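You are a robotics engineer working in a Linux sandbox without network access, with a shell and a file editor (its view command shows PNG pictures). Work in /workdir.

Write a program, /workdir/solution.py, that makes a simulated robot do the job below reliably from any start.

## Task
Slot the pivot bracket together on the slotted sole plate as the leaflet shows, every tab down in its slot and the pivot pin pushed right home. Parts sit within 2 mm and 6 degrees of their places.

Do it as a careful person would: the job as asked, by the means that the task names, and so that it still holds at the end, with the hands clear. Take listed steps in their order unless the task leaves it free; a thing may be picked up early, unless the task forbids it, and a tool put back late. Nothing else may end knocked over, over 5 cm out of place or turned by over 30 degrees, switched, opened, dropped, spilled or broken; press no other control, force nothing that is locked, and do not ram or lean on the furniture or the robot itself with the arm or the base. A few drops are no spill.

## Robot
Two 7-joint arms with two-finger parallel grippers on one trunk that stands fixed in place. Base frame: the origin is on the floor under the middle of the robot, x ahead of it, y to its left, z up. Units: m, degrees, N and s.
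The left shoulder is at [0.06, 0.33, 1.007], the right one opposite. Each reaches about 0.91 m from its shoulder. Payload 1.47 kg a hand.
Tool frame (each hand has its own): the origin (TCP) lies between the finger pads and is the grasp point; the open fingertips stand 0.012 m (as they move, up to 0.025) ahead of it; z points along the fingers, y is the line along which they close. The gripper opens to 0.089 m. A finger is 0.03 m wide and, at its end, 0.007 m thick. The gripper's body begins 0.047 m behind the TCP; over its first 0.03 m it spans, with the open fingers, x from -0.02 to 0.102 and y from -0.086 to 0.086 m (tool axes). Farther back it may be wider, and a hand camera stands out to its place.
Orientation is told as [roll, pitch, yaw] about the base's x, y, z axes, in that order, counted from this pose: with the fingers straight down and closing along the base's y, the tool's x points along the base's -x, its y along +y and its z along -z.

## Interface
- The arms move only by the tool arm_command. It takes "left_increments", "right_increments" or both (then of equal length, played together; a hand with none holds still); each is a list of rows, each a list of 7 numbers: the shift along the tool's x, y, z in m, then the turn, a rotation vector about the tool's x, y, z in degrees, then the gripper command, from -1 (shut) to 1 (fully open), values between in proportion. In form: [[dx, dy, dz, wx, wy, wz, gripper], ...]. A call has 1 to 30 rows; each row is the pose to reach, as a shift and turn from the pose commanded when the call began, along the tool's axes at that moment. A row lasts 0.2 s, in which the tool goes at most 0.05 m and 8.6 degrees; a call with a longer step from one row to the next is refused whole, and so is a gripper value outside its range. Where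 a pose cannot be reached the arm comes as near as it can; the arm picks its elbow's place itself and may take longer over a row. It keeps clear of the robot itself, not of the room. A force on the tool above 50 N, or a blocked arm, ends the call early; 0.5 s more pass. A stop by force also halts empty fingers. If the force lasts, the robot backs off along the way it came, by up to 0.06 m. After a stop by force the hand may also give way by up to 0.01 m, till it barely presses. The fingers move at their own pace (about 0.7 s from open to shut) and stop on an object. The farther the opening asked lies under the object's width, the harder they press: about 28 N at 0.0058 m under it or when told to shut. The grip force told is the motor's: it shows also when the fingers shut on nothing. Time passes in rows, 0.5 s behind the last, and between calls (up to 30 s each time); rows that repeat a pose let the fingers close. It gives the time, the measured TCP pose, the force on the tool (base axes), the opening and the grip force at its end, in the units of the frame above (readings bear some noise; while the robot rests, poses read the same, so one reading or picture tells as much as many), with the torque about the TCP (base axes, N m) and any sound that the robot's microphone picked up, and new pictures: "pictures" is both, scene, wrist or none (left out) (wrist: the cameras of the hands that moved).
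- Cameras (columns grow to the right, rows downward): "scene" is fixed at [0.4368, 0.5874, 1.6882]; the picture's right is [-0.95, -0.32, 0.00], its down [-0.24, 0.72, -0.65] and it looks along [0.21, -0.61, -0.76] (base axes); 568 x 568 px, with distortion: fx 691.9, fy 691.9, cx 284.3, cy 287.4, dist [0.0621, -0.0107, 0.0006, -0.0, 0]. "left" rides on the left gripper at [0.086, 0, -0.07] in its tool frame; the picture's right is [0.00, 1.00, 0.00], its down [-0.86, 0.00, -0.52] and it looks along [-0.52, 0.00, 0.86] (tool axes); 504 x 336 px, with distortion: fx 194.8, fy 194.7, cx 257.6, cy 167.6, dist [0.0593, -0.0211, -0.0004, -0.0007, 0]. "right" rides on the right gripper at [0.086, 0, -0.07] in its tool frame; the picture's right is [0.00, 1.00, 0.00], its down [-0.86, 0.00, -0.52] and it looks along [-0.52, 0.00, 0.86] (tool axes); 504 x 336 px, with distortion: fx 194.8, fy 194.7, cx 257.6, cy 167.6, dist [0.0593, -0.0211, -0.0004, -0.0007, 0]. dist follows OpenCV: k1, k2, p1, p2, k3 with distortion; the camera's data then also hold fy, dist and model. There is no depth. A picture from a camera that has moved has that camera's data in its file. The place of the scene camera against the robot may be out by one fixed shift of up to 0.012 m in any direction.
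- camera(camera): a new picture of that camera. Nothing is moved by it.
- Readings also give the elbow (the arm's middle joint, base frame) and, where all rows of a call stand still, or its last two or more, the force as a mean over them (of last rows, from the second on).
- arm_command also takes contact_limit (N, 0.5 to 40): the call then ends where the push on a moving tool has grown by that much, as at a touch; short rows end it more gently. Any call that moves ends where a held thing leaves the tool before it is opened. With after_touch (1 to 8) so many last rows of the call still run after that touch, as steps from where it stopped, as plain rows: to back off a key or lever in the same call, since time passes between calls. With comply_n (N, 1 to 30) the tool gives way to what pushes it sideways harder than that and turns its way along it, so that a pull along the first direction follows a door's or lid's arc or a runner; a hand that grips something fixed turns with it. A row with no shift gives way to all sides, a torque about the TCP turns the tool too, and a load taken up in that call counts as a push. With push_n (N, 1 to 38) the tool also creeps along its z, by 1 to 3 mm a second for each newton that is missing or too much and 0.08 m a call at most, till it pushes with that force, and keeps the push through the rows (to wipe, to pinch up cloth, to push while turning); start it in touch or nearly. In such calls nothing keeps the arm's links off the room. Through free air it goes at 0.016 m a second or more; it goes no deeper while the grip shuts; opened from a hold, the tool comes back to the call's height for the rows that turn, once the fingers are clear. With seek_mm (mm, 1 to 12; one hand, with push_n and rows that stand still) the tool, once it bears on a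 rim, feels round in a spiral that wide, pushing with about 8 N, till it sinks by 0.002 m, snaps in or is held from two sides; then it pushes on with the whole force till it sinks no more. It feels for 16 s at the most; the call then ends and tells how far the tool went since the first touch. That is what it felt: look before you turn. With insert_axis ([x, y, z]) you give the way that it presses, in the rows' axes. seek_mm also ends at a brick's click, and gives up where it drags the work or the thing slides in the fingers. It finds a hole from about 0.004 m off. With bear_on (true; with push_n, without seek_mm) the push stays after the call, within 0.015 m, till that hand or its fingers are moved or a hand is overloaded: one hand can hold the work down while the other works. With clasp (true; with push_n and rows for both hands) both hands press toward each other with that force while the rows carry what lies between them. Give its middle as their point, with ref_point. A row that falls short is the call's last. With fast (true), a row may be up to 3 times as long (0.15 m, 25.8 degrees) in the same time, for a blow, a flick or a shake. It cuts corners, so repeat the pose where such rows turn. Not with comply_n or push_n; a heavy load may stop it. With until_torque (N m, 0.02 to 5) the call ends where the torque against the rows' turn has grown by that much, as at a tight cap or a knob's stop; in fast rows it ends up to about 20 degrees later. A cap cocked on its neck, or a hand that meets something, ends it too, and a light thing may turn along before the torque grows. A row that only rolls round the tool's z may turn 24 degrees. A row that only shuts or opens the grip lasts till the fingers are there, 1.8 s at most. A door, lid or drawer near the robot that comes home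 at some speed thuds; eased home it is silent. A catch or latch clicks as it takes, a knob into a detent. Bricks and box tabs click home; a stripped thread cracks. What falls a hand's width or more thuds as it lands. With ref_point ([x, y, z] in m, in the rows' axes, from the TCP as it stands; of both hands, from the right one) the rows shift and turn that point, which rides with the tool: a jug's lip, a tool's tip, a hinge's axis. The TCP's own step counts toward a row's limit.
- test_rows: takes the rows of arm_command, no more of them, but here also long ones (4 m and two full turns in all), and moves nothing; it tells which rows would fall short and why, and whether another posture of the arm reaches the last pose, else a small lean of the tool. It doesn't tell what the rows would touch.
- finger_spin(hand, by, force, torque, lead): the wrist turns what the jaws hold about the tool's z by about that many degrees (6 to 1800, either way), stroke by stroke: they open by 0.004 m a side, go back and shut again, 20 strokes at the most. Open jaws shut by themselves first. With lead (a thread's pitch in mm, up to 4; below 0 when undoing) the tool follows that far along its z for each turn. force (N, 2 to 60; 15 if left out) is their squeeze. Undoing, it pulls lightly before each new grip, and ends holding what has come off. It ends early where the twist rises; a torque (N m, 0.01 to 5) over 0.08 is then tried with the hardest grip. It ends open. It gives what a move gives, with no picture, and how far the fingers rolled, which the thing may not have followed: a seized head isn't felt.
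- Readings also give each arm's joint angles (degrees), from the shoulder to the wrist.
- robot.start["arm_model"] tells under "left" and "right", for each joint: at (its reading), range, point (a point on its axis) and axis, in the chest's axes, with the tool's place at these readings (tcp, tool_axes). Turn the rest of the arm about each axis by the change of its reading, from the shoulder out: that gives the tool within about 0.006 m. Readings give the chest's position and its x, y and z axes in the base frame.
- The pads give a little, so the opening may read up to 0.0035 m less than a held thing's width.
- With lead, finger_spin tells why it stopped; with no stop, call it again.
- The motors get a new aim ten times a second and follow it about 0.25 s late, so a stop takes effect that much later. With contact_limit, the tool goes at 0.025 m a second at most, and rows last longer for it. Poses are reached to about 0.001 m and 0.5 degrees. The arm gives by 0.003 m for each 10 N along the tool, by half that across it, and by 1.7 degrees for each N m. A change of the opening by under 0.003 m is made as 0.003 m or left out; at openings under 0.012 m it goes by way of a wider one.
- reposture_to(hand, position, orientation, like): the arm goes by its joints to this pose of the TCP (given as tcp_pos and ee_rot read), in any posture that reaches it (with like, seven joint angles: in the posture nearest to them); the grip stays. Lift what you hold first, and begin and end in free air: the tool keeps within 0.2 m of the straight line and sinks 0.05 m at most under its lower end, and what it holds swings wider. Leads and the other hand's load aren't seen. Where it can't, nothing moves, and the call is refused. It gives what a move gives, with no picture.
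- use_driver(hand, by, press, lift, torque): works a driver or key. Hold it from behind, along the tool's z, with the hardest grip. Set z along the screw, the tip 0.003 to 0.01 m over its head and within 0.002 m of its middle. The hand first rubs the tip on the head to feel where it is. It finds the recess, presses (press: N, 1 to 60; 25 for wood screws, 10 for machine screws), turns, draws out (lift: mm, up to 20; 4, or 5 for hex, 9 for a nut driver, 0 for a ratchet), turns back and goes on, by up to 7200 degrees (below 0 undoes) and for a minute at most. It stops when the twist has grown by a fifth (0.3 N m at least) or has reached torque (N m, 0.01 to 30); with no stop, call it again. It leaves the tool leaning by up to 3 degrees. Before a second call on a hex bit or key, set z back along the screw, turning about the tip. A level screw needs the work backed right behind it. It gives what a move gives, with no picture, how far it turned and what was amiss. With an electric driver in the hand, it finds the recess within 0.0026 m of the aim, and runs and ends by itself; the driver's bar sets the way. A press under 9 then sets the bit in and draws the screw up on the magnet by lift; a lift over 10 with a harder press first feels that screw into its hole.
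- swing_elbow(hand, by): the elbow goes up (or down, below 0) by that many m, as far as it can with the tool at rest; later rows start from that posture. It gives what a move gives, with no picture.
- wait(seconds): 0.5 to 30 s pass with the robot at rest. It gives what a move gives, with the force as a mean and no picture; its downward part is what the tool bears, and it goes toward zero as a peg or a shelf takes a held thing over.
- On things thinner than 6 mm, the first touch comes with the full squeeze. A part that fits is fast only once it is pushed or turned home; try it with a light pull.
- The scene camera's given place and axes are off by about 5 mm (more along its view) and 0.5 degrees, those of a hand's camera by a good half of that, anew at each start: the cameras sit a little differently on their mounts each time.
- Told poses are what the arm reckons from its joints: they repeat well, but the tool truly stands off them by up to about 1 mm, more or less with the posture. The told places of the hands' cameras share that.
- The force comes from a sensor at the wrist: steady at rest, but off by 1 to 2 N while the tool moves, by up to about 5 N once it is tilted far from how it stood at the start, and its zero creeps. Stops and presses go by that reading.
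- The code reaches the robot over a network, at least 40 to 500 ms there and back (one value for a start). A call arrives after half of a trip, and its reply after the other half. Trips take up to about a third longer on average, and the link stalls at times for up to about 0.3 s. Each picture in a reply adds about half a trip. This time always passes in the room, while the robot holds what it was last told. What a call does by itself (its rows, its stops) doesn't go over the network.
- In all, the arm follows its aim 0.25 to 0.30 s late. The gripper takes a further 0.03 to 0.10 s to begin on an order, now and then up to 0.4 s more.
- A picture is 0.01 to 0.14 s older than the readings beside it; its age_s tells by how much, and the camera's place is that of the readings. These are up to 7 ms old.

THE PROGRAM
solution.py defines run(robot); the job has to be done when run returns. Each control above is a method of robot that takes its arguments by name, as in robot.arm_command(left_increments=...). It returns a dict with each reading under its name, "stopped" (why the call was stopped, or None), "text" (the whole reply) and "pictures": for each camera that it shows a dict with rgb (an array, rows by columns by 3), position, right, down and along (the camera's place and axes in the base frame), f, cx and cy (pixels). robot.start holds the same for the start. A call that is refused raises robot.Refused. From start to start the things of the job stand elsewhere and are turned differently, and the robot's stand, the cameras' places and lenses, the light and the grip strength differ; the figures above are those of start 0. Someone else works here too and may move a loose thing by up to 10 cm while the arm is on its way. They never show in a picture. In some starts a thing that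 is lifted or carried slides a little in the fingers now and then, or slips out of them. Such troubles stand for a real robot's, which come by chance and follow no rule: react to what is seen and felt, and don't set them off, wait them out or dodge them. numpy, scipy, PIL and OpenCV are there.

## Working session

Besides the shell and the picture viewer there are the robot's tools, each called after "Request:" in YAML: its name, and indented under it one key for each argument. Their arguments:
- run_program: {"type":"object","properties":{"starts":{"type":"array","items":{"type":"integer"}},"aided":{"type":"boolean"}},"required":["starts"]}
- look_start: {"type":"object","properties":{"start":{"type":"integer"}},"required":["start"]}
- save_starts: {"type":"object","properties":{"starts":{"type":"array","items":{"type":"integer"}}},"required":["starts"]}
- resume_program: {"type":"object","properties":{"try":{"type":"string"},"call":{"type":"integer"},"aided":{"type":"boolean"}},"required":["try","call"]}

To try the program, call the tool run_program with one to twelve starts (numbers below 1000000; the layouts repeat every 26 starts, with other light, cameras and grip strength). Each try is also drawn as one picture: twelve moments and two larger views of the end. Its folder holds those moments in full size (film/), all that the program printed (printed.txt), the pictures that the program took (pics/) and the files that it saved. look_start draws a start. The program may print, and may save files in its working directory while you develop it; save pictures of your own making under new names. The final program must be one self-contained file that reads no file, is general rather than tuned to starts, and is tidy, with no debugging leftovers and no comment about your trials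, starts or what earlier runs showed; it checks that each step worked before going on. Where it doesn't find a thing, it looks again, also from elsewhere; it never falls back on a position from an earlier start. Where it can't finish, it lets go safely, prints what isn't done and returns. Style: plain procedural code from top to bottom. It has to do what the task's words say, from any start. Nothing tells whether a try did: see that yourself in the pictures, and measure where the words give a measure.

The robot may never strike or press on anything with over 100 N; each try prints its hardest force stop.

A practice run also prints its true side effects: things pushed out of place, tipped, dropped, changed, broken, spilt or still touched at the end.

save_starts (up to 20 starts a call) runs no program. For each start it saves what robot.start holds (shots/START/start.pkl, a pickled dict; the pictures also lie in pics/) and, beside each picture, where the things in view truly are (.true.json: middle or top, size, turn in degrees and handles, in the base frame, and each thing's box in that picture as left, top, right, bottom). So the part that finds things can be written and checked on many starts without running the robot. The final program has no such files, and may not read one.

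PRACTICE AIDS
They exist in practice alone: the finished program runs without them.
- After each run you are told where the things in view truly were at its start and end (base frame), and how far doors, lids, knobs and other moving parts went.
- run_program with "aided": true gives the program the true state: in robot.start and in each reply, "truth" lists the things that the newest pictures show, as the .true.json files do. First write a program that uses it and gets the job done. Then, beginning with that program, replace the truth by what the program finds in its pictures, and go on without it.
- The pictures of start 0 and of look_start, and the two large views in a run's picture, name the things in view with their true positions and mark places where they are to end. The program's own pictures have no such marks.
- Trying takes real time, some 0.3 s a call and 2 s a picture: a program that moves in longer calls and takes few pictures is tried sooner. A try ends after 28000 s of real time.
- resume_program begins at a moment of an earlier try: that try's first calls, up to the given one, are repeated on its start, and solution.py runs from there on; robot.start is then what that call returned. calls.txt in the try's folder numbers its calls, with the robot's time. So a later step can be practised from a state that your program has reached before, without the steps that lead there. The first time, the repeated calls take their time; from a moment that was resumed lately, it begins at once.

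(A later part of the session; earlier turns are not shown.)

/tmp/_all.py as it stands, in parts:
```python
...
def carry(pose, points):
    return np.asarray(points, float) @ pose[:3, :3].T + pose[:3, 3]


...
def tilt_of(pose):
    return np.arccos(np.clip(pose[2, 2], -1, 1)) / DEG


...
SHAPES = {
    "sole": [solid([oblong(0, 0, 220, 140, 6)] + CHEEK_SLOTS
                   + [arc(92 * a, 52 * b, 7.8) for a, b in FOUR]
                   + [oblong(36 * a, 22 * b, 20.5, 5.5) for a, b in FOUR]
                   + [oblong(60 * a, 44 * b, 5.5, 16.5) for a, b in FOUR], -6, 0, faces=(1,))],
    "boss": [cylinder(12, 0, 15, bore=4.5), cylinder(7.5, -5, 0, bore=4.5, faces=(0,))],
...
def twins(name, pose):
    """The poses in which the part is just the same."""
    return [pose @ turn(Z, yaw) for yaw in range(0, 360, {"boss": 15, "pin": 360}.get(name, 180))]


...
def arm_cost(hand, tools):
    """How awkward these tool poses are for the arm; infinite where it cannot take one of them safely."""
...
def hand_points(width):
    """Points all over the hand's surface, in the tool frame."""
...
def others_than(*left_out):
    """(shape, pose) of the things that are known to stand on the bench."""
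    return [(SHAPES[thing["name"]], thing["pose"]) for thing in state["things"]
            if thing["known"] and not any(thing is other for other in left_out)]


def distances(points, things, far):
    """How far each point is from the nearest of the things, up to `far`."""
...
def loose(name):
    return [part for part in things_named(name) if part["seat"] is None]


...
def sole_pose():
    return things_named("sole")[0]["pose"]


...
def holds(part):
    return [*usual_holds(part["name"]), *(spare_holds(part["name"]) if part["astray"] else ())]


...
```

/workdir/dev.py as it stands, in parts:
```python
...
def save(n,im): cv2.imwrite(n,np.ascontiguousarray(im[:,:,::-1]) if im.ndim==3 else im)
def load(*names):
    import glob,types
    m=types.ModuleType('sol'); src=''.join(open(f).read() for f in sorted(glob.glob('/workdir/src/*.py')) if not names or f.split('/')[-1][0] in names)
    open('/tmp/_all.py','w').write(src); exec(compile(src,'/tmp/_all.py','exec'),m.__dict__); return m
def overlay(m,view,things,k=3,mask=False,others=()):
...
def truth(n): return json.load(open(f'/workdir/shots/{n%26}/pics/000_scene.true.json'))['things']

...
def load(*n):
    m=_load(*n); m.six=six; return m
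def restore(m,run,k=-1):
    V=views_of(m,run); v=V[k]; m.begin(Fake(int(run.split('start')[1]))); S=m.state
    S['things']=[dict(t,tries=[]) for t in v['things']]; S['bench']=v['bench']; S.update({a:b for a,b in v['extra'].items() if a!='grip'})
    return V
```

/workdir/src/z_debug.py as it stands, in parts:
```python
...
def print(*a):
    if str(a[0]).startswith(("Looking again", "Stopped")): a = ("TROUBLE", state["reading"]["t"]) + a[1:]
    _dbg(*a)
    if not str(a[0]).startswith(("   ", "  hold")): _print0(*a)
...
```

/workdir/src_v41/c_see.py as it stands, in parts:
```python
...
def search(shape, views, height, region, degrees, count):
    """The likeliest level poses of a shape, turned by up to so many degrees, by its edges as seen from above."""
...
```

View /workdir/v/a.png

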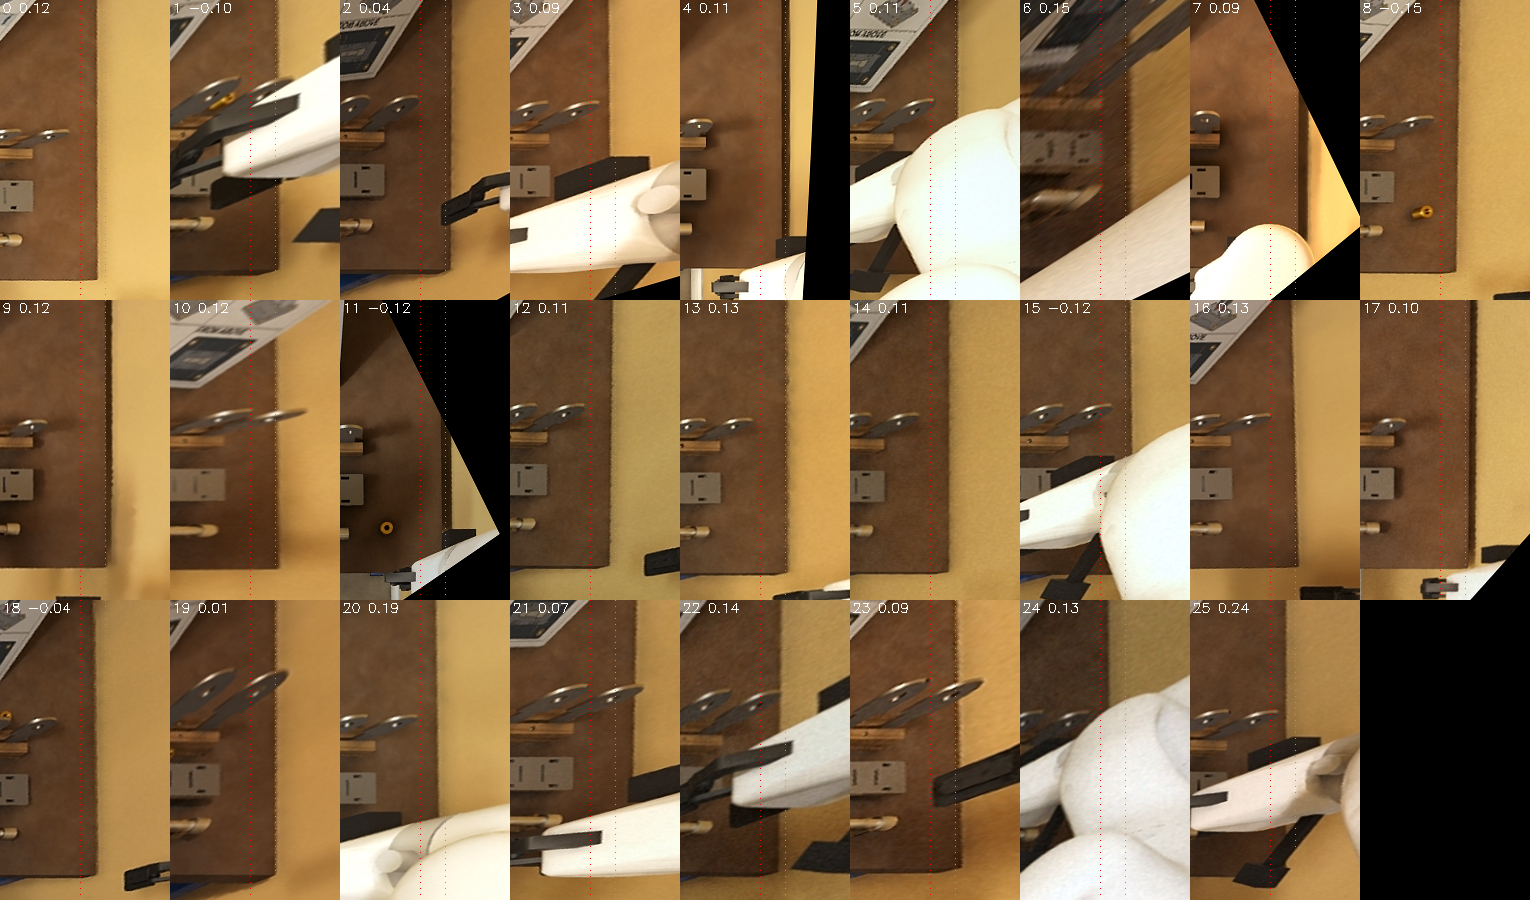

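```bash
cd /workdir && grep -H -i -E "block|against|touch(ed|es) the|wall" runs/0*/log.txt | grep -v -E "feel|elbow would" | cut -c1-260 | head -8; python3 - <<'E'
import glob,re
from dev import truth
for f in sorted(glob.glob('runs/0[2-4]*/log.txt')):
    n=int(f.split('start')[1].split('/')[0]); d=[t for t in truth(n) if t['name']=='narrow deck plate'][0]['centre'][1]
    L=[(float(m[1])-d,l.strip()[-70:]) for l in open(f) for m in [re.search(r' r n\d.* el(-[\d.]+)',l)] if m]
    if L and min(L)[0]<-0.125: print(f[5:-8],round(min(L)[0],3),min(L)[1])
E
sed -n '/^def gripper_lumps/,/^def [a-z_]*(/p' src/c_see.py | head -40
```

```text
runs/016_start5/log.txt:       129.0 r n9 [ 0.756 -0.33   0.919] e[-128.6    4.5    3. ] a0.8 F[0.6, -1.2, -0.1] T[0.18, 0.1, 0.05] w0.0 q7 10 el-0.37 s0.573  stopped in row 5 (right hand): the arm was blocked (forearm on something outside); the commanded pose
runs/016_start5/log.txt:         >> stopped in row 5 (right hand) the arm was blocked (forearm on something outside); the commanded pose is now the measured one
runs/016_start5/log.txt:TROUBLE 129.0 a move was cut short (stopped in row 5 (right hand): the arm was blocked (forearm on something outside))
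runs/016_start5/log.txt:       147.9 r n9 [ 0.756 -0.33   0.919] e[-125.3    7.6    4. ] a1.0 F[0.9, -1.2, -0.2] T[0.15, 0.12, 0.05] w0.0 q7 10 el-0.37 s0.573  stopped in row 6 (right hand): the arm was blocked; the commanded pose is now the measured one
runs/016_start5/log.txt:         >> stopped in row 6 (right hand) the arm was blocked; the commanded pose is now the measured one
runs/016_start5/log.txt:END a move was cut short (stopped in row 6 (right hand): the arm was blocked)
runs/024_start15/log.txt:       271.8 r n8 [ 0.449 -0.232  0.788] e[ 6.7 40.5 23.7] a32.0 F[0.2, -0.3, 0.2] T[0.03, 0.04, -0.01] w88.7 q7 95 el-0.45 s0.202  stopped in row 3 (right hand): the arm was blocked (forearm on something outside); the commanded pose i
runs/024_start15/log.txt:         >> stopped in row 3 (right hand) the arm was blocked (forearm on something outside); the commanded pose is now the measured one
024_start15 -0.16  a0.0 F[0.2, -0.6, -0.2] T[0.04, 0.0, 0.03] w88.7 q7 94 el-0.45 s0.249
024_start7 -0.14 hand): the arm was blocked; the commanded pose is now the measured one
033_start19 -0.15 .6] T[0.15, -0.12, 0.0] w88.8 q7 -6 el-0.44 s0.384 q6 10 pred 17 -0.31
033_start2 -0.16 .2] T[0.1, 0.14, 0.07] w88.8 q7 -39 el-0.40 s0.516 q6 42 pred 44 -0.27
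def gripper_lumps(width):
    """The hand as convex lumps, each given by its corners in the tool frame."""
    gap, tip = width / 2 / MM, finger_tip(width) / MM
    elbow_y, elbow_z = np.interp(gap, [0, 6, 18, 45], [54, 60, 70, 88]), np.interp(gap, [0, 18, 45], [-39, -50, -72])
    lumps = []
    for side in (1, -1):
        for half, outline in ((15, [(gap, tip), (gap + 7, tip), (gap + 7, tip - 42), (gap, tip - 42)]),
                              (9, [(gap, tip - 8), (gap + 14, tip - 8), (gap + 14, tip - 42), (gap, tip - 42)]),
                              (15, [(gap + 1, tip - 40), (gap + 16, tip - 42), (elbow_y, elbow_z + 4),
                                    (elbow_y - 4, elbow_z - 14), (50, -85), (min(gap + 1, 18), -50)])):
            lumps.append([(x, side * y, z) for x in (half, -half) for y, z in outline])
    for sections in (((20, -47), (21, -77)), ((21, -77), (28, -100), (36, -160))):
        lumps.append([(a * x, b * 50, z) for a, b in FOUR for x, z in sections])
    lumps.append(list(itertools.product((-59, -30), (-25, 25), (-126, -85))))
    lumps.append([(x, y, z) for y in (-14, 14) for x, z in ((78, -77), (101, -66), (114, -89), (91, -103))])
    lumps.append([(x, y, z) for y in (-5, 5) for x, z in ((34, -133), (34, -122), (85, -91), (90, -100))])
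    lumps.append([(44 * np.cos(a), 44 * np.sin(a), z) for a in np.arange(8) * np.pi / 4 for z in (-160, -290)])
    return [np.array(lump, float) * MM for lump in lumps]


def mask_lumps(view, tool, lumps):
```

```bash
cd /workdir && cat > q.py <<'E'
import glob,re,numpy as np
for f in sorted(glob.glob('runs/03[3-9]*/log.txt')+glob.glob('runs/041*/log.txt')):
    last=None; want=False
    for line in open(f):
        if line.startswith('   == '): last=line; want=False
        if line.startswith('TROUBLE') and ('not where it was' in line or 'missed' in line) and 'sole' not in line: want=line.split(None,2)[2].strip()[:26]
        m=re.search(r'boss seen.*\] \[(.*?)\] (\d+) ([\d.]+)',line)
        if m and want and float(m[3])>0.5:
            a=np.array(re.search(r'\[(.*?)\]',last)[1].split(),float); b=np.array(m[1].split(),float)
            print(f[5:-8],want,a[:2],b[:2],round(np.linalg.norm(a-b),3),m[2]); want=False
E
python3 q.py; cat t10.py | head -40
```

```text
041_start144 the fingers missed the bos [ 0.586 -0.236] [ 0.668 -0.2  ] 0.09 1
041_start145 the boss is not where it w [ 0.535 -0.211] [ 0.528 -0.216] 0.009 1
041_start145 the fingers missed the bos [ 0.644 -0.412] [ 0.713 -0.473] 0.092 2
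041_start148 the boss is not where it w [ 0.57  -0.156] [ 0.536 -0.219] 0.072 90
041_start148 the fingers missed the bos [ 0.559 -0.156] [ 0.561 -0.155] 0.002 92
041_start149 the fingers missed the bos [ 0.565 -0.033] [0.561 0.052] 0.085 2
041_start149 the fingers missed the bos [ 0.71  -0.306] [ 0.713 -0.307] 0.003 91
041_start149 the fingers missed the bos [ 0.597 -0.206] [ 0.594 -0.211] 0.006 89
"""offline: play the whole plan on true layouts"""
from dev import *
import time,sys
m=load(*"abcdefghy")
m.print=lambda *a:None
for n in map(int,sys.argv[1:]):
    fake_world(m,n); S=m.state; out=[]
    def carry_out(w):
        p=w['part']; p['pose']=w['goal']
        on=m.is_on_plate(w['goal'][:3,3])
        if on: p['seat']=m.inverse(m.sole_pose())@w['goal']
        out.append('%s%s%s:%.1f'%(p['name'][:2] ,'' if on else '>','R' if 'meeting' in w else '',w['cost']))
    def slide(route,paths):
        out.append('slide(%.2f %.2f %d)'%(*route[-1][:2,3],m.heading(route[-1]))); m.put_sole(route[-1])
    m.carry_out=carry_out; m.slide_plate=slide; t=time.time()
    while m.still_to_do() and m.next_step(): pass
    print(n,' '.join(out),'LEFT '+str(m.still_to_do()) if m.still_to_do() else '','%ds'%(time.time()-t),flush=True)
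```

```bash
cd /workdir && for n in 148 149; do grep -E "==|TROUBLE|LOST|boss seen|part seen|heard" runs/041_start$n/log.txt | cut -c1-165 | sed 's/np.float64//g' | head -34; grep -B1 "missed" runs/041_start$n/log.txt | grep -o " w[0-9.]* "; done
```

```text
   == boss right [ 0.583 -0.07   0.745] lean 0 w 0.024 cost 0.3 to [ 0.57  -0.156  0.745]
      LOST 103.1 stopped in row 4 (right hand): the held thing left the tool; the commanded pose is now the measured one None [('boss', array([ 0.571, -0.156,  0.761
TROUBLE 103.1 a part slipped out of the fingers
  boss seen [(0.78, 480), (0.54, 507), (0.57, 571), (0.65, 698)] [ 0.574 -0.128  0.743] 1 0.79 478
   == boss right [ 0.574 -0.127  0.745] lean 0 w 0.024 cost 0.1 to [ 0.57  -0.156  0.745]
   == boss right [ 0.57  -0.156  0.745] lean 5 w 0.024 cost 0.5 to [ 0.59  -0.107  0.746]
TROUBLE 274.5 the boss is not where it was
  boss seen [(0.46, 489), (0.54, 498), (0.76, 562), (0.46, 704)] [ 0.536 -0.219  0.751] 90 0.76 564
   == boss right [ 0.536 -0.219  0.752] lean 35 w 0.024 cost 3.7 to [ 0.55  -0.176  0.745]
   == boss right [ 0.55  -0.176  0.745] lean 5 w 0.024 cost 0.5 to [ 0.59  -0.108  0.746]
   == boss left [0.558 0.162 0.745] lean 5 w 0.024 cost 0.6 to [0.592 0.077 0.746]
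   == boss right [ 0.814 -0.166  0.745] lean 20 w 0.024 cost 2.0 to [0.696 0.076 0.746]
   == boss right [ 0.817 -0.329  0.745] lean 10 w 0.024 cost 4.3 to [ 0.693 -0.108  0.746]
   == long rib left [0.71  0.195 0.751] lean 0 w 0.005 cost 1.2 to [ 0.621 -0.016  0.746]
   == long rib left [0.76  0.195 0.751] lean 10 w 0.005 cost 2.5 to [ 0.666 -0.015  0.746]
   == cross rib left [0.66  0.195 0.751] lean 0 w 0.005 cost 0.9 to [0.644 0.045 0.746]
   == cross rib left [0.61  0.195 0.751] lean 5 w 0.005 cost 2.0 to [ 0.642 -0.075  0.746]
   == deck right [ 0.669 -0.29   0.762] lean 0 w 0.06 cost 1.4 to [ 0.643 -0.015  0.786]
   == cheek right [ 0.764 -0.333  0.796] lean 0 w 0.005 cost 3.1 to [ 0.643 -0.035  0.792]
      LOST 781.4 stopped in row 4 (right hand): the held thing left the tool; the commanded pose is now the measured one None [('cheek', array([ 0.645, -0.113,  0.87
TROUBLE 781.4 a part slipped out of the fingers
  part seen cheek [ 0.64 -0.11] 6 3565 [0.66, 0.66, 0.65, 0.65, 0.65, 0.65, 0.65, 0.65] (1100, array([ 0.679, -0.118,  0.761]), 76)
  boss seen [(0.42, 323), (0.43, 383), (0.47, 442), (0.41, 491), (0.42, 406), (0.45, 434), (0.6, 498), (0.38, 543)] [ 0.61  -0.106  0.756] 85 0.64 502
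   == boss right [ 0.609 -0.106  0.758] lean 0 w 0.02 cost 2.5 to [ 0.556 -0.159  0.752]
  boss seen [(0.53, 476), (0.53, 503), (0.74, 588), (0.48, 697)] [ 0.557 -0.158  0.751] 91 0.73 572
   == boss right [ 0.557 -0.158  0.752] lean 5 w 0.02 cost 0.2 to [ 0.556 -0.159  0.752]
  boss seen [(0.52, 478), (0.52, 505), (0.74, 583), (0.47, 696)] [ 0.556 -0.16   0.751] 91 0.75 585
   == boss right [ 0.556 -0.16   0.752] lean 5 w 0.02 cost 0.2 to [ 0.556 -0.159  0.752]
  boss seen [(0.51, 477), (0.52, 508), (0.73, 584), (0.49, 696)] [ 0.559 -0.156  0.751] 90 0.72 574
   == boss right [ 0.559 -0.156  0.752] lean 35 w 0.024 cost 6.2 to [ 0.57  -0.175  0.745]
TROUBLE 1126.3 the fingers missed the boss
  boss seen [(0.47, 481), (0.51, 518), (0.7, 542), (0.46, 696)] [ 0.561 -0.155  0.751] 92 0.73 582
   == boss right [ 0.561 -0.155  0.752] lean 50 w 0.024 cost 3.7 to [ 0.55  -0.155  0.745]
   == boss right [ 0.55  -0.155  0.745] lean 5 w 0.024 cost 0.6 to [ 0.591 -0.107  0.746]
 w21.1 
   == boss right [ 0.565 -0.033  0.746] lean 0 w 0.024 cost 0.3 to [ 0.55  -0.125  0.746]
TROUBLE 98.2 the fingers missed the boss
  boss seen [(0.7, 471), (0.45, 506), (0.53, 537), (0.53, 695)] [0.561 0.052 0.744] 2 0.71 477
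   == boss right [ 0.729 -0.28   0.746] lean 0 w 0.024 cost 1.6 to [ 0.59  -0.207  0.746]
      LOST 306.5 stopped in row 1 (right hand): the held thing left the tool; the commanded pose is now the measured one None [('boss', array([ 0.725, -0.277,  0.791
TROUBLE 306.5 a part slipped out of the fingers
  boss seen [(0.48, 466), (0.51, 474), (0.52, 440), (0.46, 668)] [ 0.71  -0.306  0.75 ] 90 0.54 428
   == boss right [ 0.71  -0.306  0.752] lean 10 w 0.024 cost 3.9 to [ 0.594 -0.213  0.752]
TROUBLE 429.5 the fingers missed the boss
  boss seen [(0.3, 412), (0.33, 449), (0.36, 412), (0.33, 623)] [0.566 0.036 0.751] 88 0.38 441
  boss seen [(0.49, 482), (0.49, 468), (0.53, 530), (0.47, 669)] [ 0.713 -0.307  0.751] 91 0.54 554
   == boss left [0.546 0.19  0.746] lean 5 w 0.024 cost 0.8 to [0.606 0.053 0.747]
   == boss right [0.561 0.052 0.746] lean 5 w 0.024 cost 0.9 to [ 0.573 -0.128  0.747]
   == boss left [0.827 0.239 0.746] lean 20 w 0.024 cost 1.9 to [0.708 0.035 0.747]
  boss seen [(0.47, 485), (0.49, 470), (0.61, 482), (0.46, 666)] [ 0.717 -0.303  0.751] 90 0.62 466
   == boss right [ 0.717 -0.303  0.752] lean 5 w 0.02 cost 4.3 to [ 0.594 -0.213  0.752]
  boss seen [(0.46, 474), (0.48, 520), (0.52, 558), (0.44, 692)] [ 0.597 -0.206  0.753] 90 0.52 558
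   == boss right [ 0.597 -0.206  0.752] lean 0 w 0.024 cost 0.5 to [ 0.594 -0.213  0.752]
TROUBLE 768.1 the fingers missed the boss
  boss seen [(0.44, 478), (0.47, 496), (0.59, 563), (0.44, 696)] [ 0.594 -0.211  0.752] 89 0.6 562
   == boss right [ 0.594 -0.211  0.752] lean 50 w 0.024 cost 3.6 to [ 0.55  -0.207  0.746]
   == boss right [ 0.55  -0.207  0.746] lean 0 w 0.024 cost 0.8 to [ 0.676 -0.147  0.747]
   == long rib left [0.71  0.195 0.752] lean 0 w 0.005 cost 1.3 to [ 0.62  -0.043  0.747]
      LOST 924.5 stopped in row 14 (left hand): the held thing left the tool; the commanded pose is now the measured one None [('long rib', array([ 0.634, -0.007,  0
TROUBLE 924.5 a part slipped out of the fingers
  part seen long rib [ 0.63 -0.01] 6 5101 [0.57, 0.57, 0.57, 0.57, 0.57, 0.57, 0.57, 0.57] (1691, array([0.65 , 0.035, 0.77 ]), 0)
   == long rib right [0.65  0.035 0.751] lean 5 w 0.005 cost 0.5 to [ 0.619 -0.043  0.747]
   == long rib left [0.76  0.195 0.752] lean 20 w 0.005 cost 2.8 to [ 0.662 -0.05   0.747]
   == cross rib left [0.66  0.195 0.752] lean 0 w 0.005 cost 1.0 to [0.652 0.013 0.747]
   == cross rib left [0.61  0.195 0.752] lean 10 w 0.005 cost 2.3 to [ 0.631 -0.106  0.747]
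   == deck right [ 0.67  -0.29   0.763] lean 0 w 0.06 cost 1.2 to [ 0.641 -0.047  0.787]
   == cheek right [ 0.765 -0.334  0.797] lean 0 w 0.005 cost 3.1 to [ 0.637 -0.066  0.793]
TROUBLE 1282.4 the cheek is not where it was
  part seen cheek [ 0.77 -0.33] 6 4298 [0.6, 0.6, 0.6, 0.6, 0.6, 0.6, 0.6, 0.6] (933, array([ 0.766, -0.334,  0.802]), 3)
 w0.0 
 w19.9 
 w19.9 
```

```bash
cd /workdir && for f in runs/03[3-6]*/log.txt runs/041*/log.txt; do grep LOST $f | sed "s#.*LOST#$(echo $f | cut -c6-17)#; s/stopped in.*one//; s/array//" | cut -c1-110; done; ls -d runs/03[3-6]* runs/041* | wc -l
```

```text
035_start23/ 469.4  [('long rib', ([0.752, 0.121, 0.77 ]))]
035_start24/ 523.4  [('long rib', ([0.75 , 0.103, 0.775]))]
036_start110 199.5  [('boss', ([ 0.567, -0.071,  0.761]))]
036_start110 620.5  [('boss', ([ 0.556, -0.073,  0.769]))]
036_start110 893.3  [('boss', ([ 0.557, -0.073,  0.769]))]
036_start113 189.9  [('boss', ([ 0.582, -0.117,  0.757]))]
036_start113 302.2  [('boss', ([ 0.686, -0.125,  0.767]))]
041_start133 668.0  [('deck', ([ 0.658, -0.183,  0.792]))]
041_start148 103.1  [('boss', ([ 0.571, -0.156,  0.761]))]
041_start148 781.4  [('cheek', ([ 0.645, -0.113,  0.871]))]
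041_start149 306.5  [('boss', ([ 0.725, -0.277,  0.791]))]
041_start149 924.5  [('long rib', ([ 0.634, -0.007,  0.784]))]
35
```

```bash
cd /workdir && cat > q.py <<'E'
from dev import *
m=load(*'abcdefghy'); V=restore(m,'041_start148'); S=m.state
for t in S['things']: t['known']=True
p=m.loose('cheek')[0] if m.loose('cheek')[0]['astray'] else m.loose('cheek')[1]
print(p['pose'].round(3), m.sole_pose().round(3))
ims=[overlay(m,v,[(m.SHAPES['cheek'],p['pose'])],1) for v in V[-6:]]
save('v/a.png',np.vstack([np.hstack(ims[:3]),np.hstack(ims[3:])]))
things=m.others_than(p)
for hold in m.holds(p):
    for pose in m.twins('cheek',p['pose']):
        t=pose@hold['tool']
        if m.tilt_of(t)>118:
            pts=m.carry(t,m.hand_points(hold['width']+m.PLAY))
            print(round(hold['width']*1e3),round(hold['cost'],1),'lean',round(180-m.tilt_of(t)),[round(float(m.arm_cost(h,[t])),1) for h in m.HANDS],'floor %.1f things %.1f'%((pts[:,2].min()-S['bench'])*1e3,m.distances(pts,things,.01).min()*1e3))
E
python3 q.py | head -50
```

```text
[[ 0.2   0.22  0.95  0.67]
 [-0.97  0.15  0.17 -0.12]
 [-0.1  -0.96  0.24  0.76]
 [ 0.    0.    0.    1.  ]] [[ 0.01 -1.    0.    0.64]
 [ 1.    0.01  0.   -0.01]
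 [ 0.    0.    1.    0.75]
 [ 0.    0.    0.    1.  ]]
52 0.0 lean 15 [inf, 0.0] floor 10.7 things 0.0
52 0.8 lean 15 [inf, 0.0] floor 15.8 things 0.0
52 0.0 lean 15 [inf, inf] floor 10.7 things 0.0
52 0.8 lean 15 [inf, inf] floor 15.8 things 0.0
30 0.5 lean 15 [inf, 0.1] floor 3.4 things 0.0
30 1.3 lean 15 [inf, 0.1] floor 8.5 things 0.0
30 0.5 lean 15 [inf, inf] floor 3.4 things 0.0
30 1.3 lean 15 [inf, inf] floor 8.5 things 0.0
52 0.6 lean 30 [inf, inf] floor 14.1 things 0.0
52 1.3 lean 30 [inf, inf] floor 19.2 things 0.0
52 0.6 lean 6 [inf, inf] floor 14.4 things 0.0
52 1.3 lean 6 [inf, inf] floor 19.5 things 0.0
30 1.1 lean 30 [inf, inf] floor 6.9 things 0.0
30 1.8 lean 30 [inf, inf] floor 12.0 things 0.0
30 1.1 lean 6 [inf, inf] floor 7.0 things 0.8
30 1.8 lean 6 [inf, inf] floor 12.2 things 0.9
52 0.6 lean 6 [inf, 0.0] floor 14.4 things 0.0
52 1.3 lean 6 [inf, 0.0] floor 19.5 things 0.0
52 0.6 lean 30 [inf, inf] floor 14.1 things 0.0
52 1.3 lean 30 [inf, inf] floor 19.2 things 0.0
30 1.1 lean 6 [inf, 0.0] floor 7.0 things 0.8
30 1.8 lean 6 [inf, 0.0] floor 12.2 things 0.9
30 1.1 lean 30 [inf, inf] floor 6.9 things 0.0
30 1.8 lean 30 [inf, inf] floor 12.0 things 0.0
52 2.2 lean 44 [inf, inf] floor 13.7 things 0.0
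52 3.0 lean 44 [inf, inf] floor 18.8 things 0.0
52 2.2 lean 17 [inf, inf] floor 14.3 things 0.0
52 3.0 lean 17 [inf, inf] floor 19.4 things 0.0
30 2.8 lean 44 [inf, inf] floor 6.7 things 0.0
30 3.5 lean 44 [inf, inf] floor 11.8 things 0.0
30 2.8 lean 17 [inf, inf] floor 7.0 things 0.0
30 3.5 lean 17 [inf, inf] floor 12.1 things 0.0
52 2.2 lean 17 [inf, inf] floor 14.3 things 0.0
52 3.0 lean 17 [inf, inf] floor 19.4 things 0.0
52 2.2 lean 44 [inf, inf] floor 13.7 things 0.0
52 3.0 lean 44 [inf, inf] floor 18.8 things 0.0
30 2.8 lean 17 [inf, 0.3] floor 7.0 things 0.0
30 3.5 lean 17 [inf, 0.2] floor 12.1 things 0.0
30 2.8 lean 44 [inf, inf] floor 6.7 things 0.0
30 3.5 lean 44 [inf, inf] floor 11.8 things 0.0
```

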